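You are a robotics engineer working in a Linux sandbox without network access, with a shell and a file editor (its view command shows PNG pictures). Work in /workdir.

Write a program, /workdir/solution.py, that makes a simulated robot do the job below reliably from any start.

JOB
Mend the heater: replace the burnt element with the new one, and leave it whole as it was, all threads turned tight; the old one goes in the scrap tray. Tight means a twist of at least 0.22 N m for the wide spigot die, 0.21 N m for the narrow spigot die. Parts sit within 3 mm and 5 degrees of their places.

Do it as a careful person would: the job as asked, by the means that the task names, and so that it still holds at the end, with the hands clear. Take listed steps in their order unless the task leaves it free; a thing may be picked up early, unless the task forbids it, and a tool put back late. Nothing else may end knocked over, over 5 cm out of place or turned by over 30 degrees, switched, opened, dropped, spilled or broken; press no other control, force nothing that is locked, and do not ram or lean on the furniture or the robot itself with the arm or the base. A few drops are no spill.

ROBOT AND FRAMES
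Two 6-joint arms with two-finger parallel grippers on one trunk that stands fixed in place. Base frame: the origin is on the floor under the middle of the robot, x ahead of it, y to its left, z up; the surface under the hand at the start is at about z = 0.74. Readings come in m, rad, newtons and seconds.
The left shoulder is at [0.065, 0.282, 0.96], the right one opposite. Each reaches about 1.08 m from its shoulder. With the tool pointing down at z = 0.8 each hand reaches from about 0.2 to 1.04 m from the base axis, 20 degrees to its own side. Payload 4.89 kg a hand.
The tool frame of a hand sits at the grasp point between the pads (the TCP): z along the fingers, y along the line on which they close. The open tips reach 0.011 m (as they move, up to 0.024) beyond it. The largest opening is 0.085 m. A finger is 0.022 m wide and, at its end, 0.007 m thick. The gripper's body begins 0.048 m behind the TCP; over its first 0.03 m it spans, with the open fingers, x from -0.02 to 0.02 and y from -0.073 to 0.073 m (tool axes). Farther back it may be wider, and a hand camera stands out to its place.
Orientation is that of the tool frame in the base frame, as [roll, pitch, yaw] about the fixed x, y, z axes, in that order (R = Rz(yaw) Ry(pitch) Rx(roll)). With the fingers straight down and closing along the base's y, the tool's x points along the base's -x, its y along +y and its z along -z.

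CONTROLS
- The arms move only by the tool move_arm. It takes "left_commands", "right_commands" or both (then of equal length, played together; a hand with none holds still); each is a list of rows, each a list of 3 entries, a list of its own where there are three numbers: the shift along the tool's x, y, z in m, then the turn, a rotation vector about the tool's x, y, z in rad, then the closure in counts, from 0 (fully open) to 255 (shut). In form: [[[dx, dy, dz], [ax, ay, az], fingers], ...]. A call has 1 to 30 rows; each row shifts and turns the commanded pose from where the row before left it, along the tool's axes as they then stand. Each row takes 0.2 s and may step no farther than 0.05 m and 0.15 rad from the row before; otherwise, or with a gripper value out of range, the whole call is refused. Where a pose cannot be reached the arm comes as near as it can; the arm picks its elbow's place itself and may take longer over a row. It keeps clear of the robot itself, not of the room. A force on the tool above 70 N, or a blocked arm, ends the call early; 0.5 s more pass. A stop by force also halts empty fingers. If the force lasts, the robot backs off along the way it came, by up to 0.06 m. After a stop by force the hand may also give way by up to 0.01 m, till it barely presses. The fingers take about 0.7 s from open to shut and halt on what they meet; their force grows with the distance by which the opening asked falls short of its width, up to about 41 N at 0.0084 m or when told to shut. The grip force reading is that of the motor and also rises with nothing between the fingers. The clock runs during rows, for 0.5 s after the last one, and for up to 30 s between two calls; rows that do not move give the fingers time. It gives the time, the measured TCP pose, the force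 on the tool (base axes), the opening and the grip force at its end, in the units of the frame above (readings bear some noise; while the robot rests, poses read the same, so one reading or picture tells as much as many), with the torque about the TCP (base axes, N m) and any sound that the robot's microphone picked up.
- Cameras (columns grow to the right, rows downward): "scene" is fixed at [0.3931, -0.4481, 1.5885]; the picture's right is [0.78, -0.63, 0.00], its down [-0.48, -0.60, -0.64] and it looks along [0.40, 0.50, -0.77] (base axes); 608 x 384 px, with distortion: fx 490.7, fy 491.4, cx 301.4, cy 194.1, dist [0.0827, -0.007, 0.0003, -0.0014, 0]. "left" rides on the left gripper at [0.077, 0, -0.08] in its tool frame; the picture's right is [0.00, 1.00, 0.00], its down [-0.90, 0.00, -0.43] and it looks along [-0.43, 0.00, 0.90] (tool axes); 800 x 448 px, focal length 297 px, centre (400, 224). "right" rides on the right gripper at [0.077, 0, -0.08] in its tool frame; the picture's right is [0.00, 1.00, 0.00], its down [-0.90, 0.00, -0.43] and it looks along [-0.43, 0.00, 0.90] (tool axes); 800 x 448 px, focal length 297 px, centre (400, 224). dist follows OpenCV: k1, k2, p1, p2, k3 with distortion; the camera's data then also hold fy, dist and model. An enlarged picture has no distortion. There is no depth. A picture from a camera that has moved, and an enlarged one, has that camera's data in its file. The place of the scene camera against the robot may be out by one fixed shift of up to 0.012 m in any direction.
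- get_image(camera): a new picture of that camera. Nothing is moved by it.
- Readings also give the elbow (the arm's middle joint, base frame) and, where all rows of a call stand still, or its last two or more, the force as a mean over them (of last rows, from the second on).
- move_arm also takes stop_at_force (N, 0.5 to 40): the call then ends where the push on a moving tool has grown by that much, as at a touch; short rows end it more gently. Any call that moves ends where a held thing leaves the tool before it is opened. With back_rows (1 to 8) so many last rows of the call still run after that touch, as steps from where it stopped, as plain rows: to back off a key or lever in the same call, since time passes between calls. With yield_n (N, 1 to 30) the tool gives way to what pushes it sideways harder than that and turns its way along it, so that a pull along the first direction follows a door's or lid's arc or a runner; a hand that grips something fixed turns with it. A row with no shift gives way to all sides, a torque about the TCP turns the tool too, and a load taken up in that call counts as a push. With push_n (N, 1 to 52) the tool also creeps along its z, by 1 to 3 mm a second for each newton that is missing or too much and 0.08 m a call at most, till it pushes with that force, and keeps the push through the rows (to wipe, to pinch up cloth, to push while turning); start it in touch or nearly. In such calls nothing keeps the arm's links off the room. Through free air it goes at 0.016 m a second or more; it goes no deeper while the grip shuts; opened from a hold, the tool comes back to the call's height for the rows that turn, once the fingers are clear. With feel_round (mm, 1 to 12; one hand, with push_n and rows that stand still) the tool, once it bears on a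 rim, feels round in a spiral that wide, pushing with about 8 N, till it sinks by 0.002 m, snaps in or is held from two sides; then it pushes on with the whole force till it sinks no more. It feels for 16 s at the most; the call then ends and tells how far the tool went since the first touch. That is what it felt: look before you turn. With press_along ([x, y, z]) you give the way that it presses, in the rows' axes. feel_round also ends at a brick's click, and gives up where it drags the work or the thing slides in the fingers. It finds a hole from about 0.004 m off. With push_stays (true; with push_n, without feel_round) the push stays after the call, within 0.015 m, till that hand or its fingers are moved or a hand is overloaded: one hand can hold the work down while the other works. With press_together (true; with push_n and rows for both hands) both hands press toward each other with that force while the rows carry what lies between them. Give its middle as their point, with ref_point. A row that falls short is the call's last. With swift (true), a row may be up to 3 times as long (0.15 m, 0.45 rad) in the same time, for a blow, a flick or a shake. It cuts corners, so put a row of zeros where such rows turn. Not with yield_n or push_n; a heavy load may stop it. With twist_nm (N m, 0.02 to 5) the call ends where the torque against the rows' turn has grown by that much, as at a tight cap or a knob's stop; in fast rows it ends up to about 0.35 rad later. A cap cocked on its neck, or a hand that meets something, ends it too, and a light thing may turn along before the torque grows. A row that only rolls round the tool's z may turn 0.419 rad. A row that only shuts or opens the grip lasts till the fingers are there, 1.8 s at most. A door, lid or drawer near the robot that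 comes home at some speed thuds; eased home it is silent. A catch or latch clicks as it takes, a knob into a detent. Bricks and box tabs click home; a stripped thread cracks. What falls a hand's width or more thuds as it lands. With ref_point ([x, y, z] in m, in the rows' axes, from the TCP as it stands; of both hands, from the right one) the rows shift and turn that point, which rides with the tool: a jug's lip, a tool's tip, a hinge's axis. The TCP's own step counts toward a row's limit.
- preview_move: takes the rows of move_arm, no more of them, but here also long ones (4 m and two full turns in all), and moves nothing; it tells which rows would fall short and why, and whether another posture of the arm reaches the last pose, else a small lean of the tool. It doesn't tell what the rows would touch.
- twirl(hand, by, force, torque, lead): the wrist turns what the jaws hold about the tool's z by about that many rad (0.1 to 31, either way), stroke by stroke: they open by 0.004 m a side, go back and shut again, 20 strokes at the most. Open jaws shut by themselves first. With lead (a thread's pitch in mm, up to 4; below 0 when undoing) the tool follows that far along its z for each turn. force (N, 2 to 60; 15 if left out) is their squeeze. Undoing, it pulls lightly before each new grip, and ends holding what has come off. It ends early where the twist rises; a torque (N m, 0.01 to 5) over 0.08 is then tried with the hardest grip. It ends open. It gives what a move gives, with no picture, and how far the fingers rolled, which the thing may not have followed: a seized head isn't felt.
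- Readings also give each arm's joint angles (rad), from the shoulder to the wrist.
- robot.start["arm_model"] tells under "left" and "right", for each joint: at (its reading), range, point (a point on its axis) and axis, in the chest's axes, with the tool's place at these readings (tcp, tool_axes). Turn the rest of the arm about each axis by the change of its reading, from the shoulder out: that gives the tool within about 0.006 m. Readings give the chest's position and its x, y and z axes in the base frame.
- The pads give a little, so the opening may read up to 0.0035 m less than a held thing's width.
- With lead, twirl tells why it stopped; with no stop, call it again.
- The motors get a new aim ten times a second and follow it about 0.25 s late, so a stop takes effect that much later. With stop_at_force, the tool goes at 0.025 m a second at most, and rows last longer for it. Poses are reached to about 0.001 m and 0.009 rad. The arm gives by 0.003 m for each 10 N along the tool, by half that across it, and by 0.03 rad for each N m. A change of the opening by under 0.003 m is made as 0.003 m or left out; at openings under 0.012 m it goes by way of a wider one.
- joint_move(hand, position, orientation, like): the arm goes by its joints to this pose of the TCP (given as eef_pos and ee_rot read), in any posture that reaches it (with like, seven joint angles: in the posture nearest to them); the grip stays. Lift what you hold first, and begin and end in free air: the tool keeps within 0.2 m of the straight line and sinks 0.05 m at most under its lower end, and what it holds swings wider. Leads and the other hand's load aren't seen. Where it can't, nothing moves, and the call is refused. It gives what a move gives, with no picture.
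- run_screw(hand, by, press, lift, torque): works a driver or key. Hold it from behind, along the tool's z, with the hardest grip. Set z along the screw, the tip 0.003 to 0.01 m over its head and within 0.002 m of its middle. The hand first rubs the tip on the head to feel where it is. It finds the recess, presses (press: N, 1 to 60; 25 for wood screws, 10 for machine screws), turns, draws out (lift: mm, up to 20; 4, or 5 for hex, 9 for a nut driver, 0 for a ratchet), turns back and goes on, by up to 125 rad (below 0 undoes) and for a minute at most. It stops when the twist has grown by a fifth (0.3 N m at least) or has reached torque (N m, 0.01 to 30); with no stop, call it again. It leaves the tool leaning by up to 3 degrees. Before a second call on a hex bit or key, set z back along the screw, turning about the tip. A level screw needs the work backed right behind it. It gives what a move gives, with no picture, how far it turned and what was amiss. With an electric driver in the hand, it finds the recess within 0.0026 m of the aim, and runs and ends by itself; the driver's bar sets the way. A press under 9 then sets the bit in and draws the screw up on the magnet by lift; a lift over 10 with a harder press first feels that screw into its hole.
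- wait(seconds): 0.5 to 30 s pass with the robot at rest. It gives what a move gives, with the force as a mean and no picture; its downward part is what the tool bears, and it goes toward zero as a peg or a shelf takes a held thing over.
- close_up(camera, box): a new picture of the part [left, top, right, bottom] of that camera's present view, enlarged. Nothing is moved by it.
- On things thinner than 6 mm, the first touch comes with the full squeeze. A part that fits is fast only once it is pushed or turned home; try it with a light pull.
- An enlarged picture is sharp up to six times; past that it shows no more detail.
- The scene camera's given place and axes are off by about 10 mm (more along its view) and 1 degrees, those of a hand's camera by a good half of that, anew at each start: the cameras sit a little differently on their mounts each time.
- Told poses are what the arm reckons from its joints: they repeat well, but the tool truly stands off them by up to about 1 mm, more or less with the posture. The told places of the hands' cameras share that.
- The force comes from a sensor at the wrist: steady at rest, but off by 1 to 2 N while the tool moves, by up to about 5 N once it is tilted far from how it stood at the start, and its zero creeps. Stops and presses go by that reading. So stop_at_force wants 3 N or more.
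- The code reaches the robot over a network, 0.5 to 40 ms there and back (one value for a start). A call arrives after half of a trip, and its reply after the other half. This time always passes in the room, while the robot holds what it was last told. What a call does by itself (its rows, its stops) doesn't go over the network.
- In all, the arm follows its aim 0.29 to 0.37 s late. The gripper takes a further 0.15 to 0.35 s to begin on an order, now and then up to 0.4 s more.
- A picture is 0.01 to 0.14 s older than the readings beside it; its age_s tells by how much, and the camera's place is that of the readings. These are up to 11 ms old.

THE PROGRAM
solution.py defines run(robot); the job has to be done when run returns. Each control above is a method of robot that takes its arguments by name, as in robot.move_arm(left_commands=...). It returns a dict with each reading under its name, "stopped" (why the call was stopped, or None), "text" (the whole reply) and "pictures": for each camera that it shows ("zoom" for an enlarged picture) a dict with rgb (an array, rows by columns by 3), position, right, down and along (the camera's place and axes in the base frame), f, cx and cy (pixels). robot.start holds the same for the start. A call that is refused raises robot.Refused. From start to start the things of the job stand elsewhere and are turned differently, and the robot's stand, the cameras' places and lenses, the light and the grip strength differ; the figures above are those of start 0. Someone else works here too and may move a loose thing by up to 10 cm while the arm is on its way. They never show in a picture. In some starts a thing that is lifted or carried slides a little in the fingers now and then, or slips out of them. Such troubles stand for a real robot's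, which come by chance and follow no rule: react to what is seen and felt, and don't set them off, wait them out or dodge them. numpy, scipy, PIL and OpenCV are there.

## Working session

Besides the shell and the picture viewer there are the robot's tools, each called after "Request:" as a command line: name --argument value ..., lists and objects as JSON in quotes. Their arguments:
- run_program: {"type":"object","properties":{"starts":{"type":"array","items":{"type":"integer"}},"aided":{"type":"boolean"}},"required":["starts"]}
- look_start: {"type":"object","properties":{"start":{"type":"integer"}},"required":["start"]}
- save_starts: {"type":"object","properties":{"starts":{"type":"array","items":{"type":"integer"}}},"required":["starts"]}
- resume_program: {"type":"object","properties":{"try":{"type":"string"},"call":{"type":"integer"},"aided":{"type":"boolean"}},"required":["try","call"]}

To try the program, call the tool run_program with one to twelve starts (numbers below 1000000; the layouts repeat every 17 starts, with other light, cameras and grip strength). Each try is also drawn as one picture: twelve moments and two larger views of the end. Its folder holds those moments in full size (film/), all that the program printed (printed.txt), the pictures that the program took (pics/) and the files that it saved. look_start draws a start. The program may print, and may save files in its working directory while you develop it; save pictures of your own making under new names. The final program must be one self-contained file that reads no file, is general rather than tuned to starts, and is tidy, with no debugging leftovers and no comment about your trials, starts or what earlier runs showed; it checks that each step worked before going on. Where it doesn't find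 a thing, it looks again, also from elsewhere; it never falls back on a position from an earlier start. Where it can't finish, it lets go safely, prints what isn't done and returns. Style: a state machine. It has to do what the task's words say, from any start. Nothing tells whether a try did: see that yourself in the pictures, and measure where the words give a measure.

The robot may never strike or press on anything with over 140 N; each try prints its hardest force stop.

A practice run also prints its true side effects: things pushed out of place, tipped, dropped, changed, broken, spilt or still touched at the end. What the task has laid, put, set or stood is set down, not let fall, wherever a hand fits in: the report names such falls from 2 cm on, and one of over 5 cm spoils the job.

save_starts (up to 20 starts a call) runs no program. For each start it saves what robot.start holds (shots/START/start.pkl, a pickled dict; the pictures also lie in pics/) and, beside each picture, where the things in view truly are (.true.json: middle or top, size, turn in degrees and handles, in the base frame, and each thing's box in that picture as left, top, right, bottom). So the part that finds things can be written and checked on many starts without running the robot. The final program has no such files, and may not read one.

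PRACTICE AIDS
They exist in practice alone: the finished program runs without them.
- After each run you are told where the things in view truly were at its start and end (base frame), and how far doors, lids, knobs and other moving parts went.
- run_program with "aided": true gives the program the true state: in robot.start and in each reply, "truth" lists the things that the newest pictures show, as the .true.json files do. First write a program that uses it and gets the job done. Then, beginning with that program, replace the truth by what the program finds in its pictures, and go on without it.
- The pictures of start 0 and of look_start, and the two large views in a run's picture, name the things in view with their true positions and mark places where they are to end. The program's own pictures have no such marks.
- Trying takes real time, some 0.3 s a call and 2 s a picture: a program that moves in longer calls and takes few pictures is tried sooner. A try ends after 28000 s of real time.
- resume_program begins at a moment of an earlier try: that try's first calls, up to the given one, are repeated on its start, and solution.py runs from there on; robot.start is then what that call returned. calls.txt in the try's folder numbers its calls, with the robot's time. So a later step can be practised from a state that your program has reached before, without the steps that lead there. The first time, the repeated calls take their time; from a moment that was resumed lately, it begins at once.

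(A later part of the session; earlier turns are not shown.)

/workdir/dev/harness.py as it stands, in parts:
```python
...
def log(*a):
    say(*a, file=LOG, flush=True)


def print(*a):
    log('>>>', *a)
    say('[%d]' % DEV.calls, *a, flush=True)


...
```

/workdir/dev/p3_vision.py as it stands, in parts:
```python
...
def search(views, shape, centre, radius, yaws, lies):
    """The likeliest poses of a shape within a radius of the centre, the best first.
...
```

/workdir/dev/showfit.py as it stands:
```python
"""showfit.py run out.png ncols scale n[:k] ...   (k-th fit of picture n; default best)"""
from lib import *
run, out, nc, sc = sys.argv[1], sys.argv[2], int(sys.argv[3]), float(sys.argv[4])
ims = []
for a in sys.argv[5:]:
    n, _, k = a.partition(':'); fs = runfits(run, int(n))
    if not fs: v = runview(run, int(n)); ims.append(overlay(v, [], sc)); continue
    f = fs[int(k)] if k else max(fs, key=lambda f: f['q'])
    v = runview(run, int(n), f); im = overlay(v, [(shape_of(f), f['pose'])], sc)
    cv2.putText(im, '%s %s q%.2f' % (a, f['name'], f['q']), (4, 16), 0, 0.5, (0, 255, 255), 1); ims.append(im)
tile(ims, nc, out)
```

Request:
run_program --starts '[12,2,14,4,10,0,13,15,3,5]' --aided true

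```text
start 12: the program ran to its end; ended at 954 s after 660 calls; force stops 0; side effects: none; picture: runs/016_start12/film.png
truly, at the start (base frame, m): element middle [0.91, -0.18, 0.76], turned -77.0 degrees; flat plate half middle [0.884, 0.063, 0.799], turned -90.0 degrees; perforated heat shield middle [0.884, -0.028, 0.799], turned -90.0 degrees; wide spigot die middle [0.884, 0.04, 0.819], turned -90.0 degrees; narrow spigot die middle [0.884, 0.106, 0.819], turned -90.0 degrees; scrap top [0.799, -0.203, 0.754], turned -90.0 degrees; scrap tray middle [0.799, -0.203, 0.762], turned -90.0 degrees; grooved plate half middle [0.884, 0.041, 0.797], turned -90.0 degrees
truly, at the end (base frame, m): element middle [0.884, 0.047, 0.796], turned -91.0 degrees; flat plate half middle [0.884, 0.063, 0.799], turned -91.0 degrees; perforated heat shield middle [0.883, -0.028, 0.799], turned -90.0 degrees; wide spigot die middle [0.884, 0.04, 0.819], turned 177.0 degrees; narrow spigot die middle [0.884, 0.106, 0.819], turned 178.0 degrees; burnt element middle [0.801, -0.202, 0.764], turned -89.0 degrees; scrap top [0.799, -0.203, 0.754], turned -90.0 degrees; scrap tray middle [0.799, -0.203, 0.762], turned -90.0 degrees
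[394] CLIP: the right hand has no clear way
[660] The heater is mended.
[660] done: calls 660 sim 953.8 real 1373

start 2: the program ran to its end; ended at 859 s after 557 calls; force stops 0; side effects: none; picture: runs/016_start2/film.png
truly, at the start (base frame, m): element middle [0.84, -0.266, 0.757], turned 126.0 degrees; flat plate half middle [0.634, 0.063, 0.799], turned -90.0 degrees; perforated heat shield middle [0.634, -0.028, 0.799], turned -90.0 degrees; wide spigot die middle [0.634, 0.04, 0.819], turned -90.0 degrees; narrow spigot die middle [0.634, 0.106, 0.819], turned -90.0 degrees; burnt element middle [0.634, 0.047, 0.796], turned -90.0 degrees; scrap top [0.549, -0.203, 0.754], turned -90.0 degrees; scrap tray middle [0.549, -0.203, 0.762], turned -90.0 degrees; grooved plate half middle [0.634, 0.041, 0.797], turned -90.0 degrees; rework kit board middle [0.644, 0.042, 0.765], turned -90.0 degrees; rework kit leaflet middle [0.925, 0.044, 0.873], turned -88.0 degrees
truly, at the end (base frame, m): element middle [0.634, 0.048, 0.796], turned -91.0 degrees; flat plate half middle [0.634, 0.064, 0.799], turned -91.0 degrees; perforated heat shield middle [0.632, -0.028, 0.799], turned -91.0 degrees; wide spigot die middle [0.634, 0.04, 0.819], turned -178.0 degrees; narrow spigot die middle [0.635, 0.106, 0.819], turned 175.0 degrees; burnt element middle [0.55, -0.202, 0.764], turned -89.0 degrees; scrap top [0.549, -0.203, 0.754], turned -90.0 degrees; scrap tray middle [0.549, -0.203, 0.762], turned -90.0 degrees; grooved plate half middle [0.634, 0.041, 0.797], turned -91.0 degrees; rework kit board middle [0.644, 0.042, 0.765], turned -90.0 degrees
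[557] The heater is mended.
[557] done: calls 557 sim 859.2 real 1227

start 14: the program ran to its end; ended at 961 s after 661 calls; force stops 0; side effects: none; picture: runs/016_start14/film.png
truly, at the start (base frame, m): element middle [0.908, -0.249, 0.76], turned 164.0 degrees; flat plate half middle [0.734, 0.063, 0.799], turned -90.0 degrees; perforated heat shield middle [0.734, -0.028, 0.799], turned -90.0 degrees; wide spigot die middle [0.734, 0.04, 0.819], turned -90.0 degrees; narrow spigot die middle [0.734, 0.106, 0.819], turned -90.0 degrees; scrap top [0.639, 0.058, 0.754], turned 98.0 degrees; scrap tray middle [0.639, 0.058, 0.762], turned 98.0 degrees; grooved plate half middle [0.734, 0.041, 0.797], turned -90.0 degrees; rework kit board middle [0.744, 0.042, 0.765], turned -90.0 degrees
truly, at the end (base frame, m): element middle [0.733, 0.048, 0.796], turned -91.0 degrees; flat plate half middle [0.734, 0.062, 0.799], turned -91.0 degrees; perforated heat shield middle [0.732, -0.028, 0.799], turned -91.0 degrees; wide spigot die middle [0.733, 0.04, 0.819], turned 180.0 degrees; narrow spigot die middle [0.735, 0.106, 0.819], turned 177.0 degrees; burnt element middle [0.64, 0.06, 0.764], turned -81.0 degrees; scrap top [0.639, 0.058, 0.754], turned 98.0 degrees; scrap tray middle [0.639, 0.058, 0.762], turned 98.0 degrees
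[389] SEAT: the heat shield does not go onto its seat
[429] SEAT: the heat shield does not go onto its seat
[661] The heater is mended.
[661] done: calls 661 sim 960.9 real 1327

start 4: the program ran to its end; ended at 861 s after 607 calls; force stops 0; side effects: rw shield is still touched; picture: runs/016_start4/film.png
truly, at the start (base frame, m): element middle [0.882, -0.26, 0.76], turned 36.0 degrees; flat plate half middle [0.734, 0.063, 0.799], turned -90.0 degrees; perforated heat shield middle [0.734, -0.028, 0.799], turned -90.0 degrees; wide spigot die middle [0.734, 0.04, 0.819], turned -90.0 degrees; narrow spigot die middle [0.734, 0.106, 0.819], turned -90.0 degrees; burnt element middle [0.734, 0.047, 0.796], turned -90.0 degrees; scrap top [0.649, -0.203, 0.754], turned -90.0 degrees; scrap tray middle [0.649, -0.203, 0.762], turned -90.0 degrees; grooved plate half middle [0.734, 0.041, 0.797], turned -90.0 degrees; rework kit board middle [0.744, 0.042, 0.765], turned -90.0 degrees
truly, at the end (base frame, m): element middle [0.734, 0.047, 0.796], turned -89.0 degrees; flat plate half middle [0.734, 0.062, 0.799], turned -91.0 degrees; perforated heat shield middle [0.733, -0.026, 0.805], turned -89.0 degrees; wide spigot die middle [0.629, 0.086, 0.765], turned -174.0 degrees; narrow spigot die middle [0.675, 0.175, 0.765], turned -177.0 degrees; burnt element middle [0.651, -0.203, 0.764], turned -90.0 degrees; scrap top [0.649, -0.203, 0.754], turned -90.0 degrees; grooved plate half middle [0.734, 0.041, 0.797], turned -89.0 degrees; rework kit board middle [0.744, 0.042, 0.765], turned -90.0 degrees; scrap tray middle [0.649, -0.203, 0.762], turned -90.0 degrees; rework kit leaflet middle [1.022, 0.067, 0.873], turned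 -88.0 degrees
[300] TAKE: the new element does not sit right in the fingers
[321] TAKE: the new element does not sit right in the fingers
[341] TAKE: the fingers have not got the new element
[454] SEAT: the heat shield does not go onto its seat
[496] SEAT: the heat shield does not go onto its seat
[530] SEAT: the heat shield has slipped out of the fingers
[566] SEAT: the heat shield does not go onto its seat
[607] SEAT: the heat shield does not go onto its seat
[607] done: calls 607 sim 860.6 real 1094

start 10: the program ran to its end; ended at 933 s after 588 calls; force stops 0; side effects: none; picture: runs/016_start10/film.png
truly, at the start (base frame, m): element middle [0.994, -0.244, 0.757], turned 159.0 degrees; flat plate half middle [0.784, 0.063, 0.799], turned -90.0 degrees; perforated heat shield middle [0.784, -0.028, 0.799], turned -90.0 degrees; wide spigot die middle [0.784, 0.04, 0.819], turned -90.0 degrees; narrow spigot die middle [0.784, 0.106, 0.819], turned -90.0 degrees; scrap top [0.699, -0.203, 0.754], turned -90.0 degrees; scrap tray middle [0.699, -0.203, 0.762], turned -90.0 degrees; grooved plate half middle [0.784, 0.041, 0.797], turned -90.0 degrees; rework kit board middle [0.794, 0.042, 0.765], turned -90.0 degrees
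truly, at the end (base frame, m): element middle [0.783, 0.048, 0.796], turned -91.0 degrees; flat plate half middle [0.784, 0.063, 0.799], turned -91.0 degrees; perforated heat shield middle [0.782, -0.028, 0.799], turned -91.0 degrees; wide spigot die middle [0.784, 0.04, 0.819], turned 179.0 degrees; narrow spigot die middle [0.785, 0.106, 0.819], turned -51.0 degrees; burnt element middle [0.7, -0.201, 0.764], turned -90.0 degrees; scrap top [0.699, -0.203, 0.754], turned -90.0 degrees; scrap tray middle [0.699, -0.203, 0.762], turned -90.0 degrees
[102] SET_DOWN: the narrow die has slipped out of the fingers
[588] The heater is mended.
[588] done: calls 588 sim 933.1 real 1284

start 0: the program ran to its end; ended at 894 s after 591 calls; force stops 0; side effects: none; picture: runs/016_start0/film.png
truly, at the start (base frame, m): element middle [0.848, -0.273, 0.76], turned 107.0 degrees; flat plate half middle [0.784, 0.063, 0.799], turned -90.0 degrees; perforated heat shield middle [0.784, -0.028, 0.799], turned -90.0 degrees; wide spigot die middle [0.784, 0.04, 0.819], turned -90.0 degrees; narrow spigot die middle [0.784, 0.106, 0.819], turned -90.0 degrees; burnt element middle [0.784, 0.047, 0.796], turned -90.0 degrees; scrap top [0.699, -0.203, 0.754], turned -90.0 degrees; scrap tray middle [0.699, -0.203, 0.762], turned -90.0 degrees; grooved plate half middle [0.784, 0.041, 0.797], turned -90.0 degrees
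truly, at the end (base frame, m): element middle [0.784, 0.048, 0.796], turned -91.0 degrees; flat plate half middle [0.784, 0.064, 0.799], turned -91.0 degrees; perforated heat shield middle [0.782, -0.028, 0.799], turned -91.0 degrees; wide spigot die middle [0.784, 0.04, 0.819], turned 176.0 degrees; narrow spigot die middle [0.785, 0.106, 0.819], turned -163.0 degrees; burnt element middle [0.701, -0.202, 0.764], turned -90.0 degrees; scrap top [0.699, -0.203, 0.754], turned -90.0 degrees; scrap tray middle [0.699, -0.203, 0.762], turned -90.0 degrees
[488] TAKE: the fingers have not got the narrow die
[591] The heater is mended.
[591] done: calls 591 sim 893.9 real 1228

start 13: the program ran to its end; ended at 825 s after 555 calls; force stops 0; side effects: none; picture: runs/016_start13/film.png
truly, at the start (base frame, m): element middle [0.775, -0.26, 0.76], turned -95.0 degrees; flat plate half middle [0.684, -0.037, 0.799], turned -90.0 degrees; perforated heat shield middle [0.684, -0.128, 0.799], turned -90.0 degrees; wide spigot die middle [0.684, -0.06, 0.819], turned -90.0 degrees; narrow spigot die middle [0.684, 0.006, 0.819], turned -90.0 degrees; burnt element middle [0.684, -0.053, 0.796], turned -90.0 degrees; scrap top [0.599, -0.303, 0.754], turned -90.0 degrees; scrap tray middle [0.599, -0.303, 0.762], turned -90.0 degrees; grooved plate half middle [0.684, -0.059, 0.797], turned -90.0 degrees; rework kit board middle [0.694, -0.058, 0.765], turned -90.0 degrees
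truly, at the end (base frame, m): element middle [0.684, -0.052, 0.796], turned -91.0 degrees; flat plate half middle [0.684, -0.036, 0.799], turned -91.0 degrees; perforated heat shield middle [0.682, -0.128, 0.799], turned -91.0 degrees; wide spigot die middle [0.684, -0.06, 0.819], turned 176.0 degrees; narrow spigot die middle [0.685, 0.006, 0.819], turned 176.0 degrees; burnt element middle [0.599, -0.301, 0.764], turned -89.0 degrees; scrap top [0.599, -0.303, 0.754], turned -90.0 degrees; scrap tray middle [0.599, -0.303, 0.762], turned -90.0 degrees; grooved plate half middle [0.684, -0.059, 0.797], turned -91.0 degrees; bolt tub middle [0.674, 0.644, 0.755], turned -90.0 degrees; rework kit board middle [0.694, -0.058, 0.765], turned -90.0 degrees
[555] The heater is mended.
[555] done: calls 555 sim 824.8 real 1165

start 15: the program ran to its end; ended at 851 s after 578 calls; force stops 0; side effects: none; picture: runs/016_start15/film.png
truly, at the start (base frame, m): element middle [0.701, -0.263, 0.76], turned 78.0 degrees; flat plate half middle [0.634, 0.013, 0.799], turned -90.0 degrees; perforated heat shield middle [0.634, -0.078, 0.799], turned -90.0 degrees; wide spigot die middle [0.634, -0.01, 0.819], turned -90.0 degrees; narrow spigot die middle [0.634, 0.056, 0.819], turned -90.0 degrees; burnt element middle [0.634, -0.003, 0.796], turned -90.0 degrees; scrap top [0.549, -0.253, 0.754], turned -90.0 degrees; scrap tray middle [0.549, -0.253, 0.762], turned -90.0 degrees; grooved plate half middle [0.634, -0.009, 0.797], turned -90.0 degrees; rework kit board middle [0.644, -0.008, 0.765], turned -90.0 degrees; rework kit leaflet middle [0.914, -0.008, 0.873], turned -90.0 degrees
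truly, at the end (base frame, m): element middle [0.634, -0.003, 0.796], turned -91.0 degrees; flat plate half middle [0.635, 0.012, 0.799], turned -91.0 degrees; perforated heat shield middle [0.633, -0.078, 0.799], turned -91.0 degrees; wide spigot die middle [0.634, -0.01, 0.819], turned 176.0 degrees; narrow spigot die middle [0.635, 0.056, 0.819], turned 179.0 degrees; burnt element middle [0.551, -0.251, 0.764], turned -90.0 degrees; scrap top [0.549, -0.253, 0.754], turned -90.0 degrees; scrap tray middle [0.549, -0.253, 0.762], turned -90.0 degrees; grooved plate half middle [0.634, -0.009, 0.797], turned -91.0 degrees
[578] The heater is mended.
[578] done: calls 578 sim 850.6 real 1225

start 3: the program ran to its end; ended at 998 s after 685 calls; force stops 0; side effects: none; picture: runs/016_start3/film.png
truly, at the start (base frame, m): element middle [0.794, -0.267, 0.76], turned 70.0 degrees; flat plate half middle [0.684, 0.063, 0.799], turned -90.0 degrees; perforated heat shield middle [0.684, -0.028, 0.799], turned -90.0 degrees; wide spigot die middle [0.684, 0.04, 0.819], turned -90.0 degrees; narrow spigot die middle [0.684, 0.106, 0.819], turned -90.0 degrees; scrap top [0.599, -0.203, 0.754], turned -90.0 degrees; grooved plate half middle [0.684, 0.041, 0.797], turned -90.0 degrees; scrap tray middle [0.599, -0.203, 0.762], turned -90.0 degrees; rework kit board middle [0.694, 0.042, 0.765], turned -90.0 degrees
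truly, at the end (base frame, m): element middle [0.684, 0.048, 0.796], turned -91.0 degrees; flat plate half middle [0.684, 0.064, 0.799], turned -91.0 degrees; perforated heat shield middle [0.683, -0.028, 0.799], turned -91.0 degrees; wide spigot die middle [0.684, 0.04, 0.819], turned 178.0 degrees; narrow spigot die middle [0.685, 0.106, 0.819], turned 177.0 degrees; burnt element middle [0.6, -0.201, 0.764], turned -90.0 degrees; scrap top [0.599, -0.203, 0.754], turned -90.0 degrees; scrap tray middle [0.599, -0.203, 0.762], turned -90.0 degrees; grooved plate half middle [0.684, 0.041, 0.797], turned -91.0 degrees
[370] TAKE: the fingers have not got the heat shield
[431] CLIP: the heat shield has not snapped home
[685] The heater is mended.
[685] done: calls 685 sim 997.8 real 1404

start 5: the program ran to its end; ended at 880 s after 584 calls; force stops 0; side effects: none; picture: runs/016_start5/film.png
truly, at the start (base frame, m): element middle [0.77, -0.255, 0.76], turned 62.0 degrees; flat plate half middle [0.734, 0.063, 0.799], turned -90.0 degrees; perforated heat shield middle [0.734, -0.028, 0.799], turned -90.0 degrees; wide spigot die middle [0.734, 0.04, 0.819], turned -90.0 degrees; narrow spigot die middle [0.734, 0.106, 0.819], turned -90.0 degrees; scrap top [0.649, -0.203, 0.754], turned -90.0 degrees; scrap tray middle [0.649, -0.203, 0.762], turned -90.0 degrees; grooved plate half middle [0.734, 0.041, 0.797], turned -90.0 degrees; rework kit board middle [0.744, 0.042, 0.765], turned -90.0 degrees
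truly, at the end (base frame, m): element middle [0.734, 0.047, 0.796], turned -91.0 degrees; flat plate half middle [0.734, 0.062, 0.799], turned -91.0 degrees; perforated heat shield middle [0.732, -0.028, 0.799], turned -91.0 degrees; wide spigot die middle [0.734, 0.04, 0.819], turned 137.0 degrees; narrow spigot die middle [0.735, 0.106, 0.819], turned 177.0 degrees; burnt element middle [0.65, -0.202, 0.764], turned -90.0 degrees; scrap top [0.649, -0.203, 0.754], turned -90.0 degrees; scrap tray middle [0.649, -0.203, 0.762], turned -90.0 degrees
[293] TAKE: the fingers have not got the new element
[584] The heater is mended.
[584] done: calls 584 sim 879.7 real 1189
```

```bash
cd /workdir; cat > dev/lg.py <<'E'
"""lg.py run from to [minq]  - log between calls"""
import sys, re
run, a, b = sys.argv[1], int(sys.argv[2]), int(sys.argv[3]); minq = float(sys.argv[4]) if len(sys.argv) > 4 else 0.3
on = False
for l in open('/workdir/runs/%s/log.txt' % run):
    m = re.match(r'\[(\d+) ', l)
    if m: on = a <= int(m[1]) <= b
    m = re.search(r' q(\d\.\d\d) ', l)
    if on and not (m and float(m[1]) < minq): print(re.sub(r' +', ' ', l.rstrip())[:230])
E
python3 dev/lg.py 016_start14 340 470
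```

```text
[345 t516 r702] LIFT flat plate HEATER left
 free? 2.1
 truth flat plate half [0.838, 0.108, 0.791] -90.0 0 [0.786, 0.796]
 fit p67 flat plate IN_GRIP q0.75 s0.89 (837.6 85.8 787.0 | -0.0 -0.1 90.2) d=[ 0.1 0.1 -0. -0.3 -0.4 0. ] col=[116 116 99]
 fit p67 flat plate SLID q0.75 s0.89 (837.6 85.9 787.0 | -0.4 -0.1 90.2) d=[ 0.2 0.1 -0.1 -7.1 -0.8 -0.2] col=[116 116 99]
[348 t519 r707] SEAT flat plate HEATER left
 truth flat plate half [0.733, 0.064, 0.825] -90.0 0 [0.82, 0.83]
 fit p68 flat plate IN_GRIP q0.86 s0.89 (732.7 41.6 820.5 | -0.0 -0.1 89.7) d=[ 0.2 -0.1 0. -0.2 -0. -0.6] col=[117 117 105]
 seat -0.4876 [0.5 0.2 0.6]
[356 t533 r725] VERIFY flat plate HEATER left
 truth flat plate half [0.733, 0.063, 0.799] -90.0 0 [0.794, 0.804]
 fit p69,70 flat plate ON_SEAT q0.75 s0.96 (732.5 40.5 794.9 | -0.1 0.0 89.8) d=[-0.6 0.9 -0.2 -1.4 0.5 -0.9] col=[198 204 201]
[360 t536 r728] TAKE_STOCK flat plate HEATER left
[360 t536 r729] CHOOSE flat plate HEATER left
[360 t536 r729] PLAN heat shield HEATER left
[360 t536 r729] SIGHT heat shield HEATER right
 fit p71 heater IN_FIXTURE q0.80 s1.00 (732.6 40.5 779.1 | 0.0 -0.0 90.3) d=[-0.5 0.8 0. 0. -0. 9.4] col=[222 232 232]
[364 t544 r735] PLAN heat shield HEATER right
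[364 t544 r735] AIM heat shield HEATER right
 fit p72,73 heat shield LEVEL q0.92 s0.99 (691.0 -138.6 749.1 | 0.0 -0.0 90.7) d=[ 0.5 0.1 0. 0.4 -0. 0.1] col=[197 227 237]
[369 t548 r739] TAKE heat shield HEATER right
 fit p74 heat shield LEVEL q0.87 s0.89 (690.3 -139.2 749.2 | 0.0 -0.0 90.9) d=[-0.6 0.6 0.1 0.1 -0. 3.3] col=[129 149 153]
[379 t559 r750] LIFT heat shield HEATER right
 free? 0.8
 truth perforated heat shield [0.691, -0.139, 0.796] -89.0 0 [0.785, 0.808]
 fit p75 heat shield IN_GRIP q0.89 s0.89 (690.3 -139.2 784.6 | 0.1 -0.0 90.9) d=[-0.3 0.1 0. 0.5 -0.6 -0.2] col=[141 163 168]
[382 t562 r755] SEAT heat shield HEATER right
 truth perforated heat shield [0.733, -0.027, 0.832] -90.0 0 [0.821, 0.844]
 fit p76 heat shield IN_GRIP q0.80 s0.89 (732.8 -27.4 820.1 | -0.3 -0.2 90.4) d=[-0.1 0. 0. 0.3 -0.2 1.2] col=[153 178 186]
 seat 15.1224 [-0.4 0.3 0.6]
 !! call 389 the right tool went since the first touch: [-0.002, -0.0008, -0.0104] | stopped in row 3 (right hand): it sank and bears again, or is held from two sides; the commanded pose is now the measured one
 felt 4.5224 [ 0.7319 -0.0272 0.8209] [-1. 0.6 0.2] the right tool went since the first touch: [-0.002, -0.0008, -0.0104] | stopped in row 3 (right hand): it sank and bears again, or is held from two sides; the commanded pose is n
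>>> SEAT: the heat shield does not go onto its seat
[389 t576 r783] RECOVER heat shield HEATER right
[391 t580 r791] SET_DOWN heat shield MAT right
 truth flat plate half [0.733, 0.063, 0.799] -91.0 0 [0.794, 0.804]
 truth perforated heat shield [0.674, -0.139, 0.795] -90.0 0 [0.784, 0.807]
 fit p77 heat shield IN_GRIP q0.89 s0.89 (674.1 -139.8 783.4 | -0.0 0.1 90.4) d=[-0.1 -0.2 0. 0.4 -0.5 -0.9] col=[145 165 169]
[399 t592 r807] VERIFY heat shield MAT right
 truth perforated heat shield [0.674, -0.139, 0.761] -90.0 0 [0.75, 0.772]
 fit p78,79 heat shield LEVEL q0.92 s0.99 (673.2 -139.3 749.0 | 0.0 -0.0 90.5) d=[ 0.6 0.5 -0.1 0.5 -0. 0.6] col=[196 227 237]
[403 t595 r809] TAKE_STOCK heat shield MAT right
[403 t595 r810] CHOOSE heat shield MAT right
[403 t595 r810] PLAN heat shield HEATER right
[403 t595 r810] SIGHT heat shield HEATER right
 fit p80 heater IN_FIXTURE q0.69 s1.00 (732.8 40.4 779.1 | -0.0 0.0 90.2) d=[-0.1 -0.2 -0. -0. 0. -2.5] col=[225 235 235]
[406 t598 r813] PLAN heat shield HEATER right
[406 t598 r813] AIM heat shield HEATER right
 fit p81,82 heat shield LEVEL q0.92 s0.99 (673.1 -139.3 749.0 | 0.0 -0.0 90.4) d=[-0. 0.1 -0.1 0.4 -0. -0.5] col=[202 234 245]
[411 t603 r817] TAKE heat shield HEATER right
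 truth perforated heat shield [0.673, -0.139, 0.761] -90.0 0 [0.75, 0.773]
 fit p83 heat shield LEVEL q0.87 s0.89 (673.0 -139.9 749.4 | 0.0 -0.0 90.5) d=[-0.6 0.1 0.3 0.1 -0.1 0.9] col=[124 145 149]
[419 t611 r826] LIFT heat shield HEATER right
 free? 1.6
 truth perforated heat shield [0.673, -0.139, 0.796] -90.0 0 [0.785, 0.807]
 fit p84 heat shield IN_GRIP q0.87 s0.90 (673.1 -139.9 784.3 | -0.1 0.0 90.5) d=[ 0. -0.2 0. 0.7 0.3 -0.4] col=[143 152 157]
[422 t614 r830] SEAT heat shield HEATER right
 truth perforated heat shield [0.733, -0.027, 0.832] -90.0 0 [0.82, 0.843]
 fit p85 heat shield IN_GRIP q0.83 s0.89 (732.6 -27.3 819.7 | 0.1 0.0 90.1) d=[0.1 0.3 0.1 0.6 0.5 0.7] col=[184 213 223]
 seat 15.5657 [-0.6 -0.3 0. ]
 !! call 429 the right tool went since the first touch: [-0.0019, -0.0008, -0.0106] | stopped in row 3 (right hand): it sank and bears again, or is held from two sides; the commanded pose is now the measured one
 felt 4.6657 [ 0.7311 -0.0273 0.8201] [-0.8 0.2 0.3] the right tool went since the first touch: [-0.0019, -0.0008, -0.0106] | stopped in row 3 (right hand): it sank and bears again, or is held from two sides; the commanded pose is
>>> SEAT: the heat shield does not go onto its seat
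[429 t628 r855] RECOVER heat shield HEATER right
[431 t630 r862] SET_DOWN heat shield MAT right
 truth flat plate half [0.733, 0.063, 0.799] -92.0 0 [0.794, 0.804]
 truth perforated heat shield [0.674, -0.139, 0.797] -90.0 0 [0.785, 0.808]
 fit p86 heat shield IN_GRIP q0.87 s0.90 (673.8 -139.0 784.7 | -0.2 -0.1 90.3) d=[ 0.2 -0.1 0. 0.2 0.1 0.5] col=[159 174 180]
[439 t642 r875] VERIFY heat shield MAT right
 truth perforated heat shield [0.674, -0.139, 0.761] -90.0 0 [0.75, 0.772]
 fit p87,88 heat shield LEVEL q0.92 s0.99 (673.7 -139.2 749.2 | 0.0 -0.0 90.3) d=[ 0.7 -0.3 0.1 0.5 -0.1 2.6] col=[194 222 233]
[443 t645 r877] TAKE_STOCK heat shield MAT right
[443 t645 r877] CHOOSE heat shield MAT right
[443 t645 r877] PLAN heat shield HEATER right
[443 t645 r877] SIGHT heat shield HEATER right
 fit p89 heater IN_FIXTURE q0.61 s0.73 (732.3 39.5 779.1 | -0.0 -0.0 88.8) d=[ -0.9 0.5 0. -0. -0. -23.6] col=[219 229 231]
[446 t652 r882] PLAN heat shield HEATER right
[446 t652 r882] AIM heat shield HEATER right
 fit p90,91 heat shield LEVEL q0.84 s0.99 (673.9 -139.3 749.3 | 0.0 0.0 90.3) d=[-0.1 -0.2 0.2 0.5 0.2 1.1] col=[100 114 106]
[451 t656 r886] TAKE heat shield HEATER right
 truth perforated heat shield [0.675, -0.139, 0.761] -90.0 0 [0.75, 0.773]
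 fit p92 heat shield LEVEL q0.80 s0.89 (674.1 -139.3 749.3 | 0.0 0.0 90.7) d=[-0. -0.2 -0. 0.1 -0.1 6.2] col=[104 118 109]
 fit p92 heat shield ASKEW q0.79 s0.89 (674.1 -139.3 749.3 | 0.2 -0.1 90.6) d=[ 0.1 -0.1 0. 3.3 -2. 5.1] col=[104 118 109]
[461 t667 r895] LIFT heat shield HEATER right
 free? 0.5
 truth perforated heat shield [0.674, -0.139, 0.796] -90.0 0 [0.785, 0.808]
 fit p93 heat shield IN_GRIP q0.63 s0.90 (673.7 -138.5 784.4 | 0.0 -0.0 90.7) d=[ 0. 0.2 0.1 0.2 -0.4 0.1] col=[103 116 107]
 fit p93 heat shield SLID q0.62 s0.89 (673.6 -138.3 784.6 | 0.2 -0.0 90.6) d=[ 0.3 0.3 0.3 3.1 -0.6 -1.1] col=[103 116 107]
[464 t670 r900] SEAT heat shield HEATER right
 truth perforated heat shield [0.731, -0.028, 0.831] -92.0 0 [0.819, 0.843]
 fit p94 heat shield IN_GRIP q0.68 s0.90 (731.0 -28.2 818.9 | 0.5 -0.2 88.8) d=[-0.2 -0.1 0.1 0.3 -0. -0.4] col=[112 123 114]
 fit p94 heat shield SLID q0.69 s0.90 (731.0 -28.2 818.9 | 0.6 -0.3 88.7) d=[-0.2 -0. 0.1 1.8 -2.3 -1.4] col=[111 123 115]
 seat 5.2963 [-0.1 0. -0.4]
 !! call 471 the right tool went since the first touch: [0.0018, 0.0005, -0.0055] | stopped in row 3 (right hand): it sank and bears again, or is held from two sides; the commanded pose is now the measured one
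 felt -0.1037 [ 0.7323 -0.0282 0.8157] [-1.2 -0.8 1.6] the right tool went since the first touch: [0.0018, 0.0005, -0.0055] | stopped in row 3 (right hand): it sank and bears again, or is held from two sides; the commanded pose is
```

```bash
cd /workdir; for s in 12 2 14 4 10 0 13 15 3 5; do echo == $s; awk '/^\[/{st=$4" "$5" "$6} /^ +(seat|felt|clip) /{print st, "|", substr($0,7,100)}' runs/016_start$s/log.txt | sed 's/  */ /g; s/the right tool went since the first touch//; s/the left tool went since the first touch//' | cut -c1-110; done
```

```text
== 12
SEAT new element | seat 4.6948 [-0.1 0.4 0.2]
SEAT new element | felt -1.5052 [ 0.8862 -0.0326 0.8176] [-0.9 0.5 0.4] : [
SEAT flat plate | seat -0.6884 [ 0. 0.4 -0.2]
SEAT heat shield | seat -0.256 [0.1 0.6 0.3]
SEAT heat shield | seat -0.2935 [-0.2 0.2 0.3]
CLIP heat shield | clip True [ 0.885 -0.0282 0.8336] [-5.5 -1.8 22.5] heard: snap
SEAT wide die | seat -0.6639 [ 1. -0.2 -0.2]
SEAT narrow die | seat -0.2155 [-0.2 0.4 0. ]
== 2
SEAT new element | seat -1.7864 [-0.1 -0.1 1.3]
SEAT flat plate | seat -0.3925 [0. 0.2 0.7]
SEAT heat shield | seat -0.1426 [-0.8 -0.3 1.2]
CLIP heat shield | clip True [ 0.6357 -0.0264 0.8331] [-8.1 -4.7 30. ] heard: snap
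SEAT wide die | seat -0.1339 [-0.9 1.2 0.4]
SEAT narrow die | seat -0.4479 [0.4 0.7 1.4]
== 14
SEAT new element | seat -1.4013 [-1.3 0. 0.9]
SEAT flat plate | seat -0.4876 [0.5 0.2 0.6]
SEAT heat shield | seat 15.1224 [-0.4 0.3 0.6]
SEAT heat shield | felt 4.5224 [ 0.7319 -0.0272 0.8209] [-1. 0.6 0.2] : [-
SEAT heat shield | seat 15.5657 [-0.6 -0.3 0. ]
SEAT heat shield | felt 4.6657 [ 0.7311 -0.0273 0.8201] [-0.8 0.2 0.3] : [-
SEAT heat shield | seat 5.2963 [-0.1 0. -0.4]
SEAT heat shield | felt -0.1037 [ 0.7323 -0.0282 0.8157] [-1.2 -0.8 1.6] : [
CLIP heat shield | clip True [ 0.7313 -0.0281 0.832 ] [-5.1 -2. 21.4] heard: snap
SEAT wide die | seat -0.4272 [1.2 0.5 1.2]
SEAT narrow die | seat 0.0964 [-0.1 0.6 0.8]
== 4
SEAT new element | seat -0.0204 [ 0.2 -0.1 0.7]
SEAT flat plate | seat 0.1622 [-0.7 0. -2.2]
SEAT heat shield | seat 14.6701 [-0.1 -0.2 0.9]
SEAT heat shield | felt 4.7701 [ 0.7332 -0.0274 0.8223] [0.4 0. 0.6] : [-0.0
SEAT heat shield | seat 15.2529 [0. 0.5 0.8]
SEAT heat shield | felt 4.3529 [ 0.7325 -0.0289 0.8206] [ 0.1 0. -0.5] : [-
SEAT heat shield | seat 15.697 [0.4 0.2 0.5]
SEAT heat shield | felt 4.597 [ 0.733 -0.0261 0.8223] [0.7 0.3 0.9] : [-0.00
SEAT heat shield | seat 15.102 [1. 0. 0.6]
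SEAT heat shield | felt 4.602 [ 0.7331 -0.0245 0.8219] [0.8 1. 0.5] : [-0.00
== 10
SEAT new element | seat 2.154 [ 0.1 -1.6 -0.9]
SEAT new element | felt -1.846 [ 0.7841 -0.0285 0.817 ] [11.3 -5.6 6.2] : [-
SEAT flat plate | seat -0.1605 [-0.7 -0.2 -1.6]
SEAT heat shield | seat -0.1126 [ 0. -2.1 1.1]
CLIP heat shield | clip True [ 0.7843 -0.0273 0.8331] [-5.6 -3.7 20.8] heard: snap
SEAT wide die | seat -0.2435 [-0.6 0.1 0.9]
SEAT narrow die | seat -0.1219 [-0.3 -0.5 0.8]
== 0
SEAT new element | seat 4.8701 [-0.4 0. 1.1]
SEAT new element | felt -1.6299 [ 0.7842 -0.027 0.8184] [-0.2 -0.8 0.6] : [
SEAT flat plate | seat -0.5532 [-0.7 0.2 -1.5]
SEAT heat shield | seat -0.1307 [ 0. -0.6 1.3]
CLIP heat shield | clip True [ 0.7847 -0.0275 0.8334] [-5.7 -3.5 20.3] heard: snap
SEAT wide die | seat 0.0664 [-0.2 0. -2.4]
SEAT narrow die | seat -0.4203 [0.1 0.6 0.2]
== 13
SEAT new element | seat -1.0897 [0. 0.8 0.9]
SEAT flat plate | seat -0.2536 [ 0.3 0.4 -0.6]
SEAT heat shield | seat 5.1499 [0.7 0.9 0. ]
SEAT heat shield | felt -0.3501 [ 0.6844 -0.1265 0.8169] [ 0.3 -0.2 1.3] : [
CLIP heat shield | clip True [ 0.6863 -0.1279 0.8334] [-4.4 -3.8 20.7] heard: snap
SEAT wide die | seat -0.5206 [0.7 0.1 1.1]
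SEAT narrow die | seat -0.0657 [0.7 0.7 1. ]
== 15
SEAT new element | seat 5.728 [-0.5 0.1 0.7]
SEAT new element | felt -1.172 [ 0.6358 -0.0789 0.8183] [-1.2 -0.2 1.2] : [-
SEAT flat plate | seat 2.7585 [-0.1 0.1 -1.6]
SEAT flat plate | felt -0.6415 [0.6351 0.0084 0.8161] [-1. 0.4 0.7] : [-0.0
SEAT heat shield | seat -0.5557 [-0.4 0.4 0.7]
CLIP heat shield | clip True [ 0.6351 -0.0787 0.8334] [-4.3 -0.9 22.5] heard: snap
SEAT wide die | seat -0.0083 [-0.5 0.3 0.3]
SEAT narrow die | seat 0.2977 [-2. 0.4 0. ]
== 3
SEAT new element | seat 5.1168 [-0.2 -0.7 0.1]
SEAT new element | felt -2.0832 [ 0.6854 -0.0273 0.8175] [-0.4 -0.3 0. ] : [
SEAT flat plate | seat -0.0602 [0.2 0.6 0.8]
SEAT heat shield | seat 1.5317 [-0.1 -0.7 0.8]
SEAT heat shield | felt -1.7683 [ 0.6852 -0.0284 0.8155] [0.2 0.4 0.8] : [-0.
CLIP heat shield | clip False [ 0.6854 -0.028 0.8326] [-13.6 -7.2 53.2] 
SEAT heat shield | seat 1.418 [-0.6 -0.3 0.5]
SEAT heat shield | felt -0.582 [ 0.6853 -0.0276 0.8172] [-0.2 -2. 0.5] : [-
CLIP heat shield | clip True [ 0.6855 -0.0282 0.8329] [-5.8 -3.1 21.6] heard: snap
SEAT wide die | seat -0.1879 [0.8 0.9 1. ]
SEAT narrow die | seat 0.1041 [0.3 0.3 1.3]
== 5
SEAT new element | seat -0.3194 [-0.7 -0.5 0.7]
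SEAT flat plate | seat -0.1251 [ 0.3 -0.2 -1. ]
SEAT heat shield | seat -0.4871 [-0.5 0.2 -0.1]
CLIP heat shield | clip True [ 0.7348 -0.0277 0.8335] [-6.9 -4.1 27.5] heard: snap
SEAT wide die | seat -0.0658 [-0.2 -0.6 0.2]
SEAT narrow die | seat 0.1948 [0.7 0.5 0.8]
```

```bash
cd /workdir/dev; python3 showfit.py 016_start14 /tmp/a.png 2 1 71 76 80 85 89 94
```

```text
(no output)
```

View /tmp/a.png

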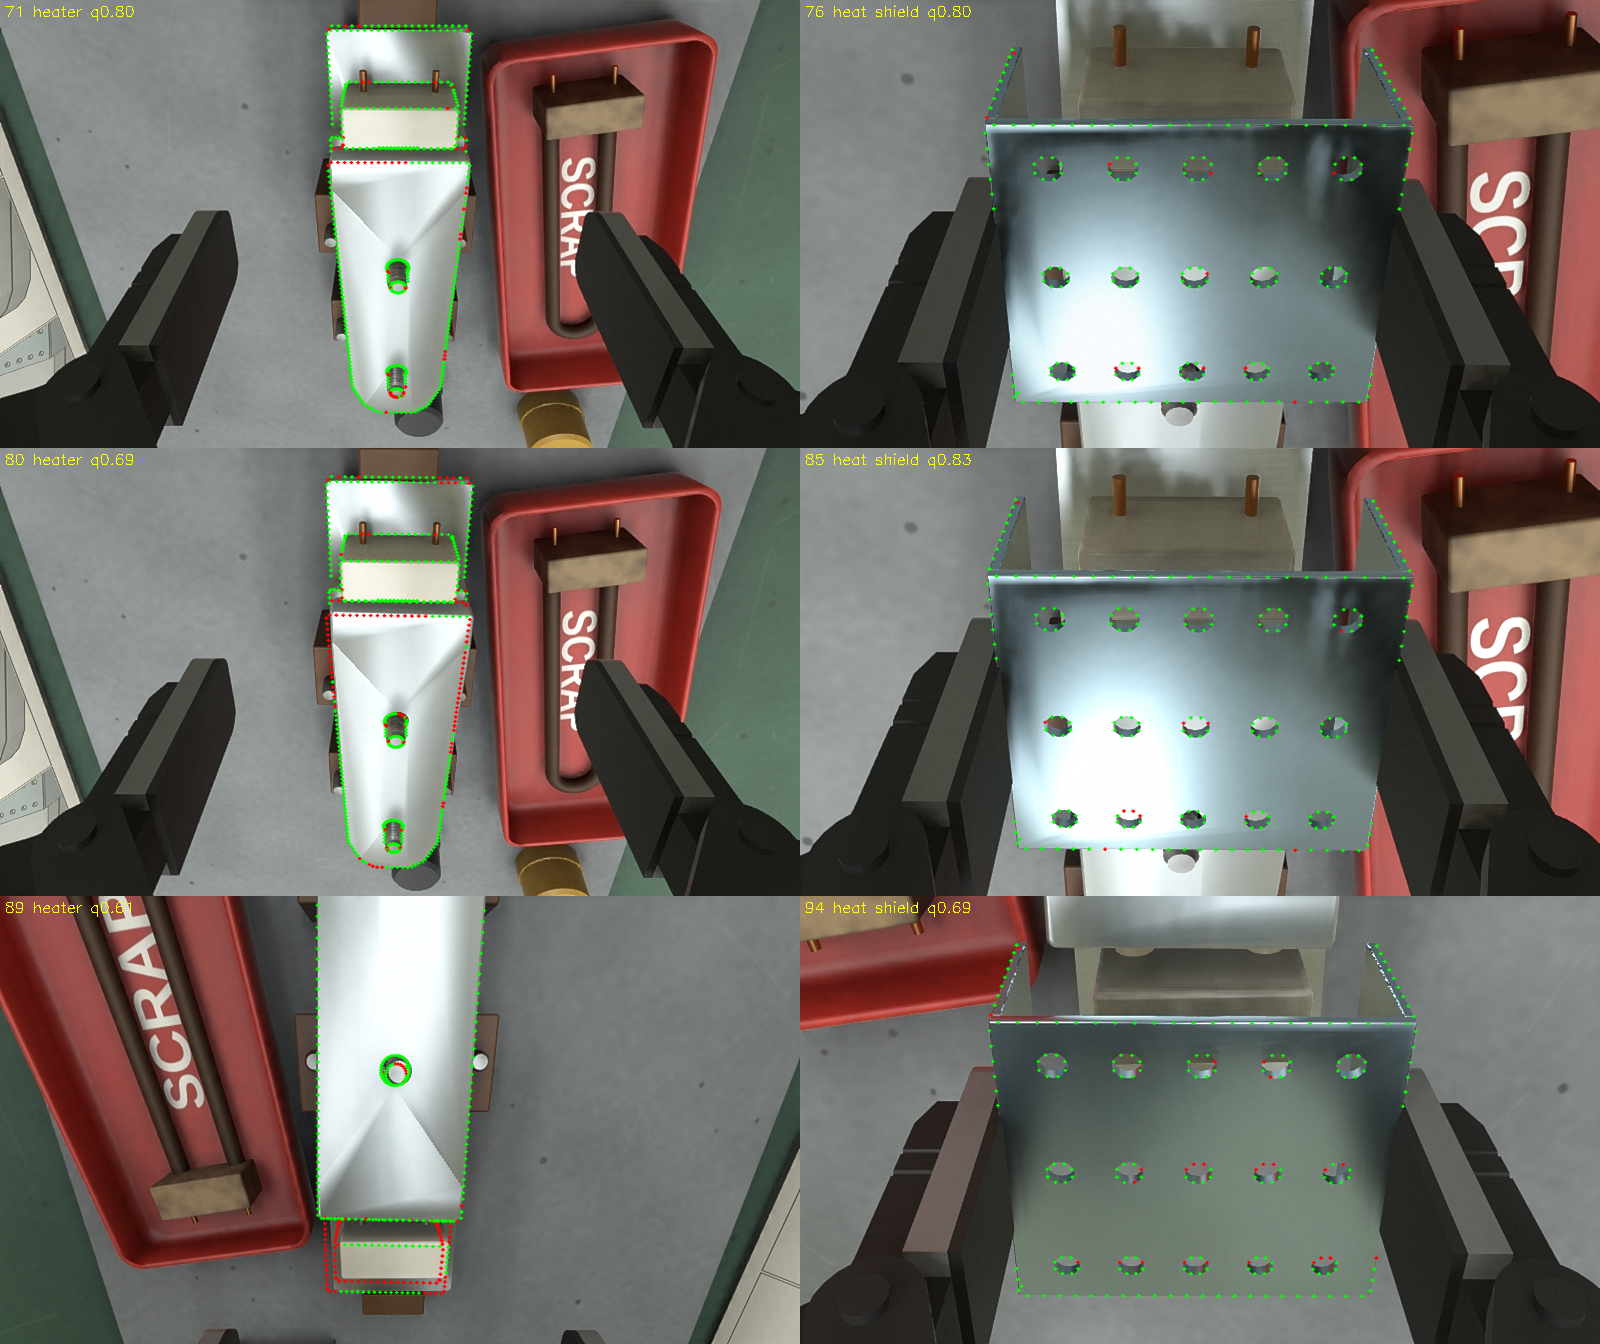

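```bash
cd /workdir; python3 dev/lg.py 016_start3 360 445 0.35 | grep -v "^\[.*\(TAKE_STOCK\|CHOOSE\|PLAN\)"
```

```text
[361 t537 r737] TAKE heat shield HEATER right
>>> TAKE: the fingers have not got the heat shield
[370 t548 r745] RECOVER heat shield HEATER right
[372 t551 r749] SIGHT heat shield HEATER right
 truth perforated heat shield [0.592, 0.03, 0.761] -89.0 0 [0.75, 0.772]
 fit p68 heater IN_FIXTURE q0.64 s1.00 (684.1 39.2 779.7 | 0.0 0.0 90.8) d=[-0.4 -0.1 -0. 0. 0. 0.1] col=[208 218 215]
[375 t555 r753] AIM heat shield HEATER right
 fit p71 heat shield LEVEL q0.84 s1.00 (590.9 29.5 749.9 | -0.0 -0.0 90.4) d=[ 1.2 -0.8 0.2 -0.1 -0.1 6.5] col=[247 254 254]
 fit p72,73 heat shield LEVEL q0.84 s1.00 (591.6 29.5 749.7 | 0.0 0.0 90.5) d=[-0. -0.7 0. 0.7 0.1 1.7] col=[151 172 164]
[387 t568 r764] SIGHT heat shield HEATER right
 fit p74 heater IN_FIXTURE q0.64 s1.00 (684.2 39.5 779.7 | 0.0 0.0 90.8) d=[ 0.4 -0.1 -0. 0. 0. 0. ] col=[214 224 220]
[389 t571 r767] AIM heat shield HEATER right
 fit p75,76 heat shield LEVEL q0.89 s0.98 (591.5 30.3 749.5 | 0.0 0.0 90.4) d=[ 0.8 0.1 -0.2 0.3 0.4 -0.4] col=[207 238 246]
[394 t576 r772] TAKE heat shield HEATER right
 truth perforated heat shield [0.591, 0.03, 0.761] -89.0 0 [0.75, 0.773]
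 fit p77 heat shield LEVEL q0.87 s0.89 (591.2 30.3 749.3 | 0.0 0.0 90.4) d=[ 0. 0.3 -0.2 0.1 0.3 -1.1] col=[124 144 145]
[404 t586 r782] LIFT heat shield HEATER right
 free? 0.9
 truth perforated heat shield [0.591, 0.03, 0.797] -89.0 0 [0.786, 0.809]
 fit p78 heat shield IN_GRIP q0.85 s0.89 (590.9 30.4 785.4 | 0.1 0.1 90.4) d=[-0. 0.3 0.1 0.6 0.8 -0. ] col=[122 141 142]
[407 t589 r787] SEAT heat shield HEATER right
 truth perforated heat shield [0.685, -0.029, 0.832] -89.0 0 [0.82, 0.843]
 fit p79 heat shield IN_GRIP q0.76 s0.89 (685.5 -28.9 820.1 | -0.2 -0.1 90.4) d=[-0.1 -0.1 -0.1 0. 1.1 0.6] col=[129 149 149]
 fit p79 heat shield SLID q0.77 s0.89 (685.5 -28.9 820.1 | -0.2 0.0 90.4) d=[-0.2 -0.1 -0.1 0.6 3. 0.7] col=[129 149 149]
 seat 1.5317 [-0.1 -0.7 0.8]
 !! call 414 the right tool went since the first touch: [-0.0001, -0.0008, -0.003] | heard: snap | stopped in row 3 (right hand): it sank and bears again, or is held from two sides; the commanded pose is now the measured one
 felt -1.7683 [ 0.6852 -0.0284 0.8155] [0.2 0.4 0.8] the right tool went since the first touch: [-0.0001, -0.0008, -0.003] | heard: snap | stopped in row 3 (right hand): it sank and bears again, or is held from two sides; the comm
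[416 t607 r819] CLIP heat shield HEATER right
 clip False [ 0.6854 -0.028 0.8326] [-13.6 -7.2 53.2]
>>> CLIP: the heat shield has not snapped home
[431 t626 r850] RECOVER heat shield HEATER right
[433 t628 r853] AIM heat shield MAT right
 truth flat plate half [0.684, 0.063, 0.799] -89.0 0 [0.794, 0.804]
 truth perforated heat shield [0.686, -0.028, 0.799] -89.0 0 [0.787, 0.81]
 truth grooved plate half [0.685, 0.041, 0.797] -89.0 0 [0.78, 0.814]
 fit p80 heater IN_FIXTURE q0.67 s1.00 (684.2 38.4 779.7 | 0.0 -0.0 91.1) d=[-1.1 0. -0. 0. -0. 5.2] col=[198 207 202]
[436 t632 r856] TAKE heat shield MAT right
[445 t643 r865] UNCLIP heat shield MAT right
 pull [ 0.6856 -0.0306 0.8175] [ 4.5 0.6 -4.2] 0.0559
 pull [ 0.6856 -0.0306 0.8175] [ 5.5 1.3 -8.3] 0.0559
 pull [ 0.6856 -0.0306 0.8175] [ 6.8 1.5 -12.5] 0.0559
 !! call 460 heard: pop
 pull [ 0.6852 -0.031 0.8253] [-0.1 0.3 -0.8] 0.0559 heard: pop
```

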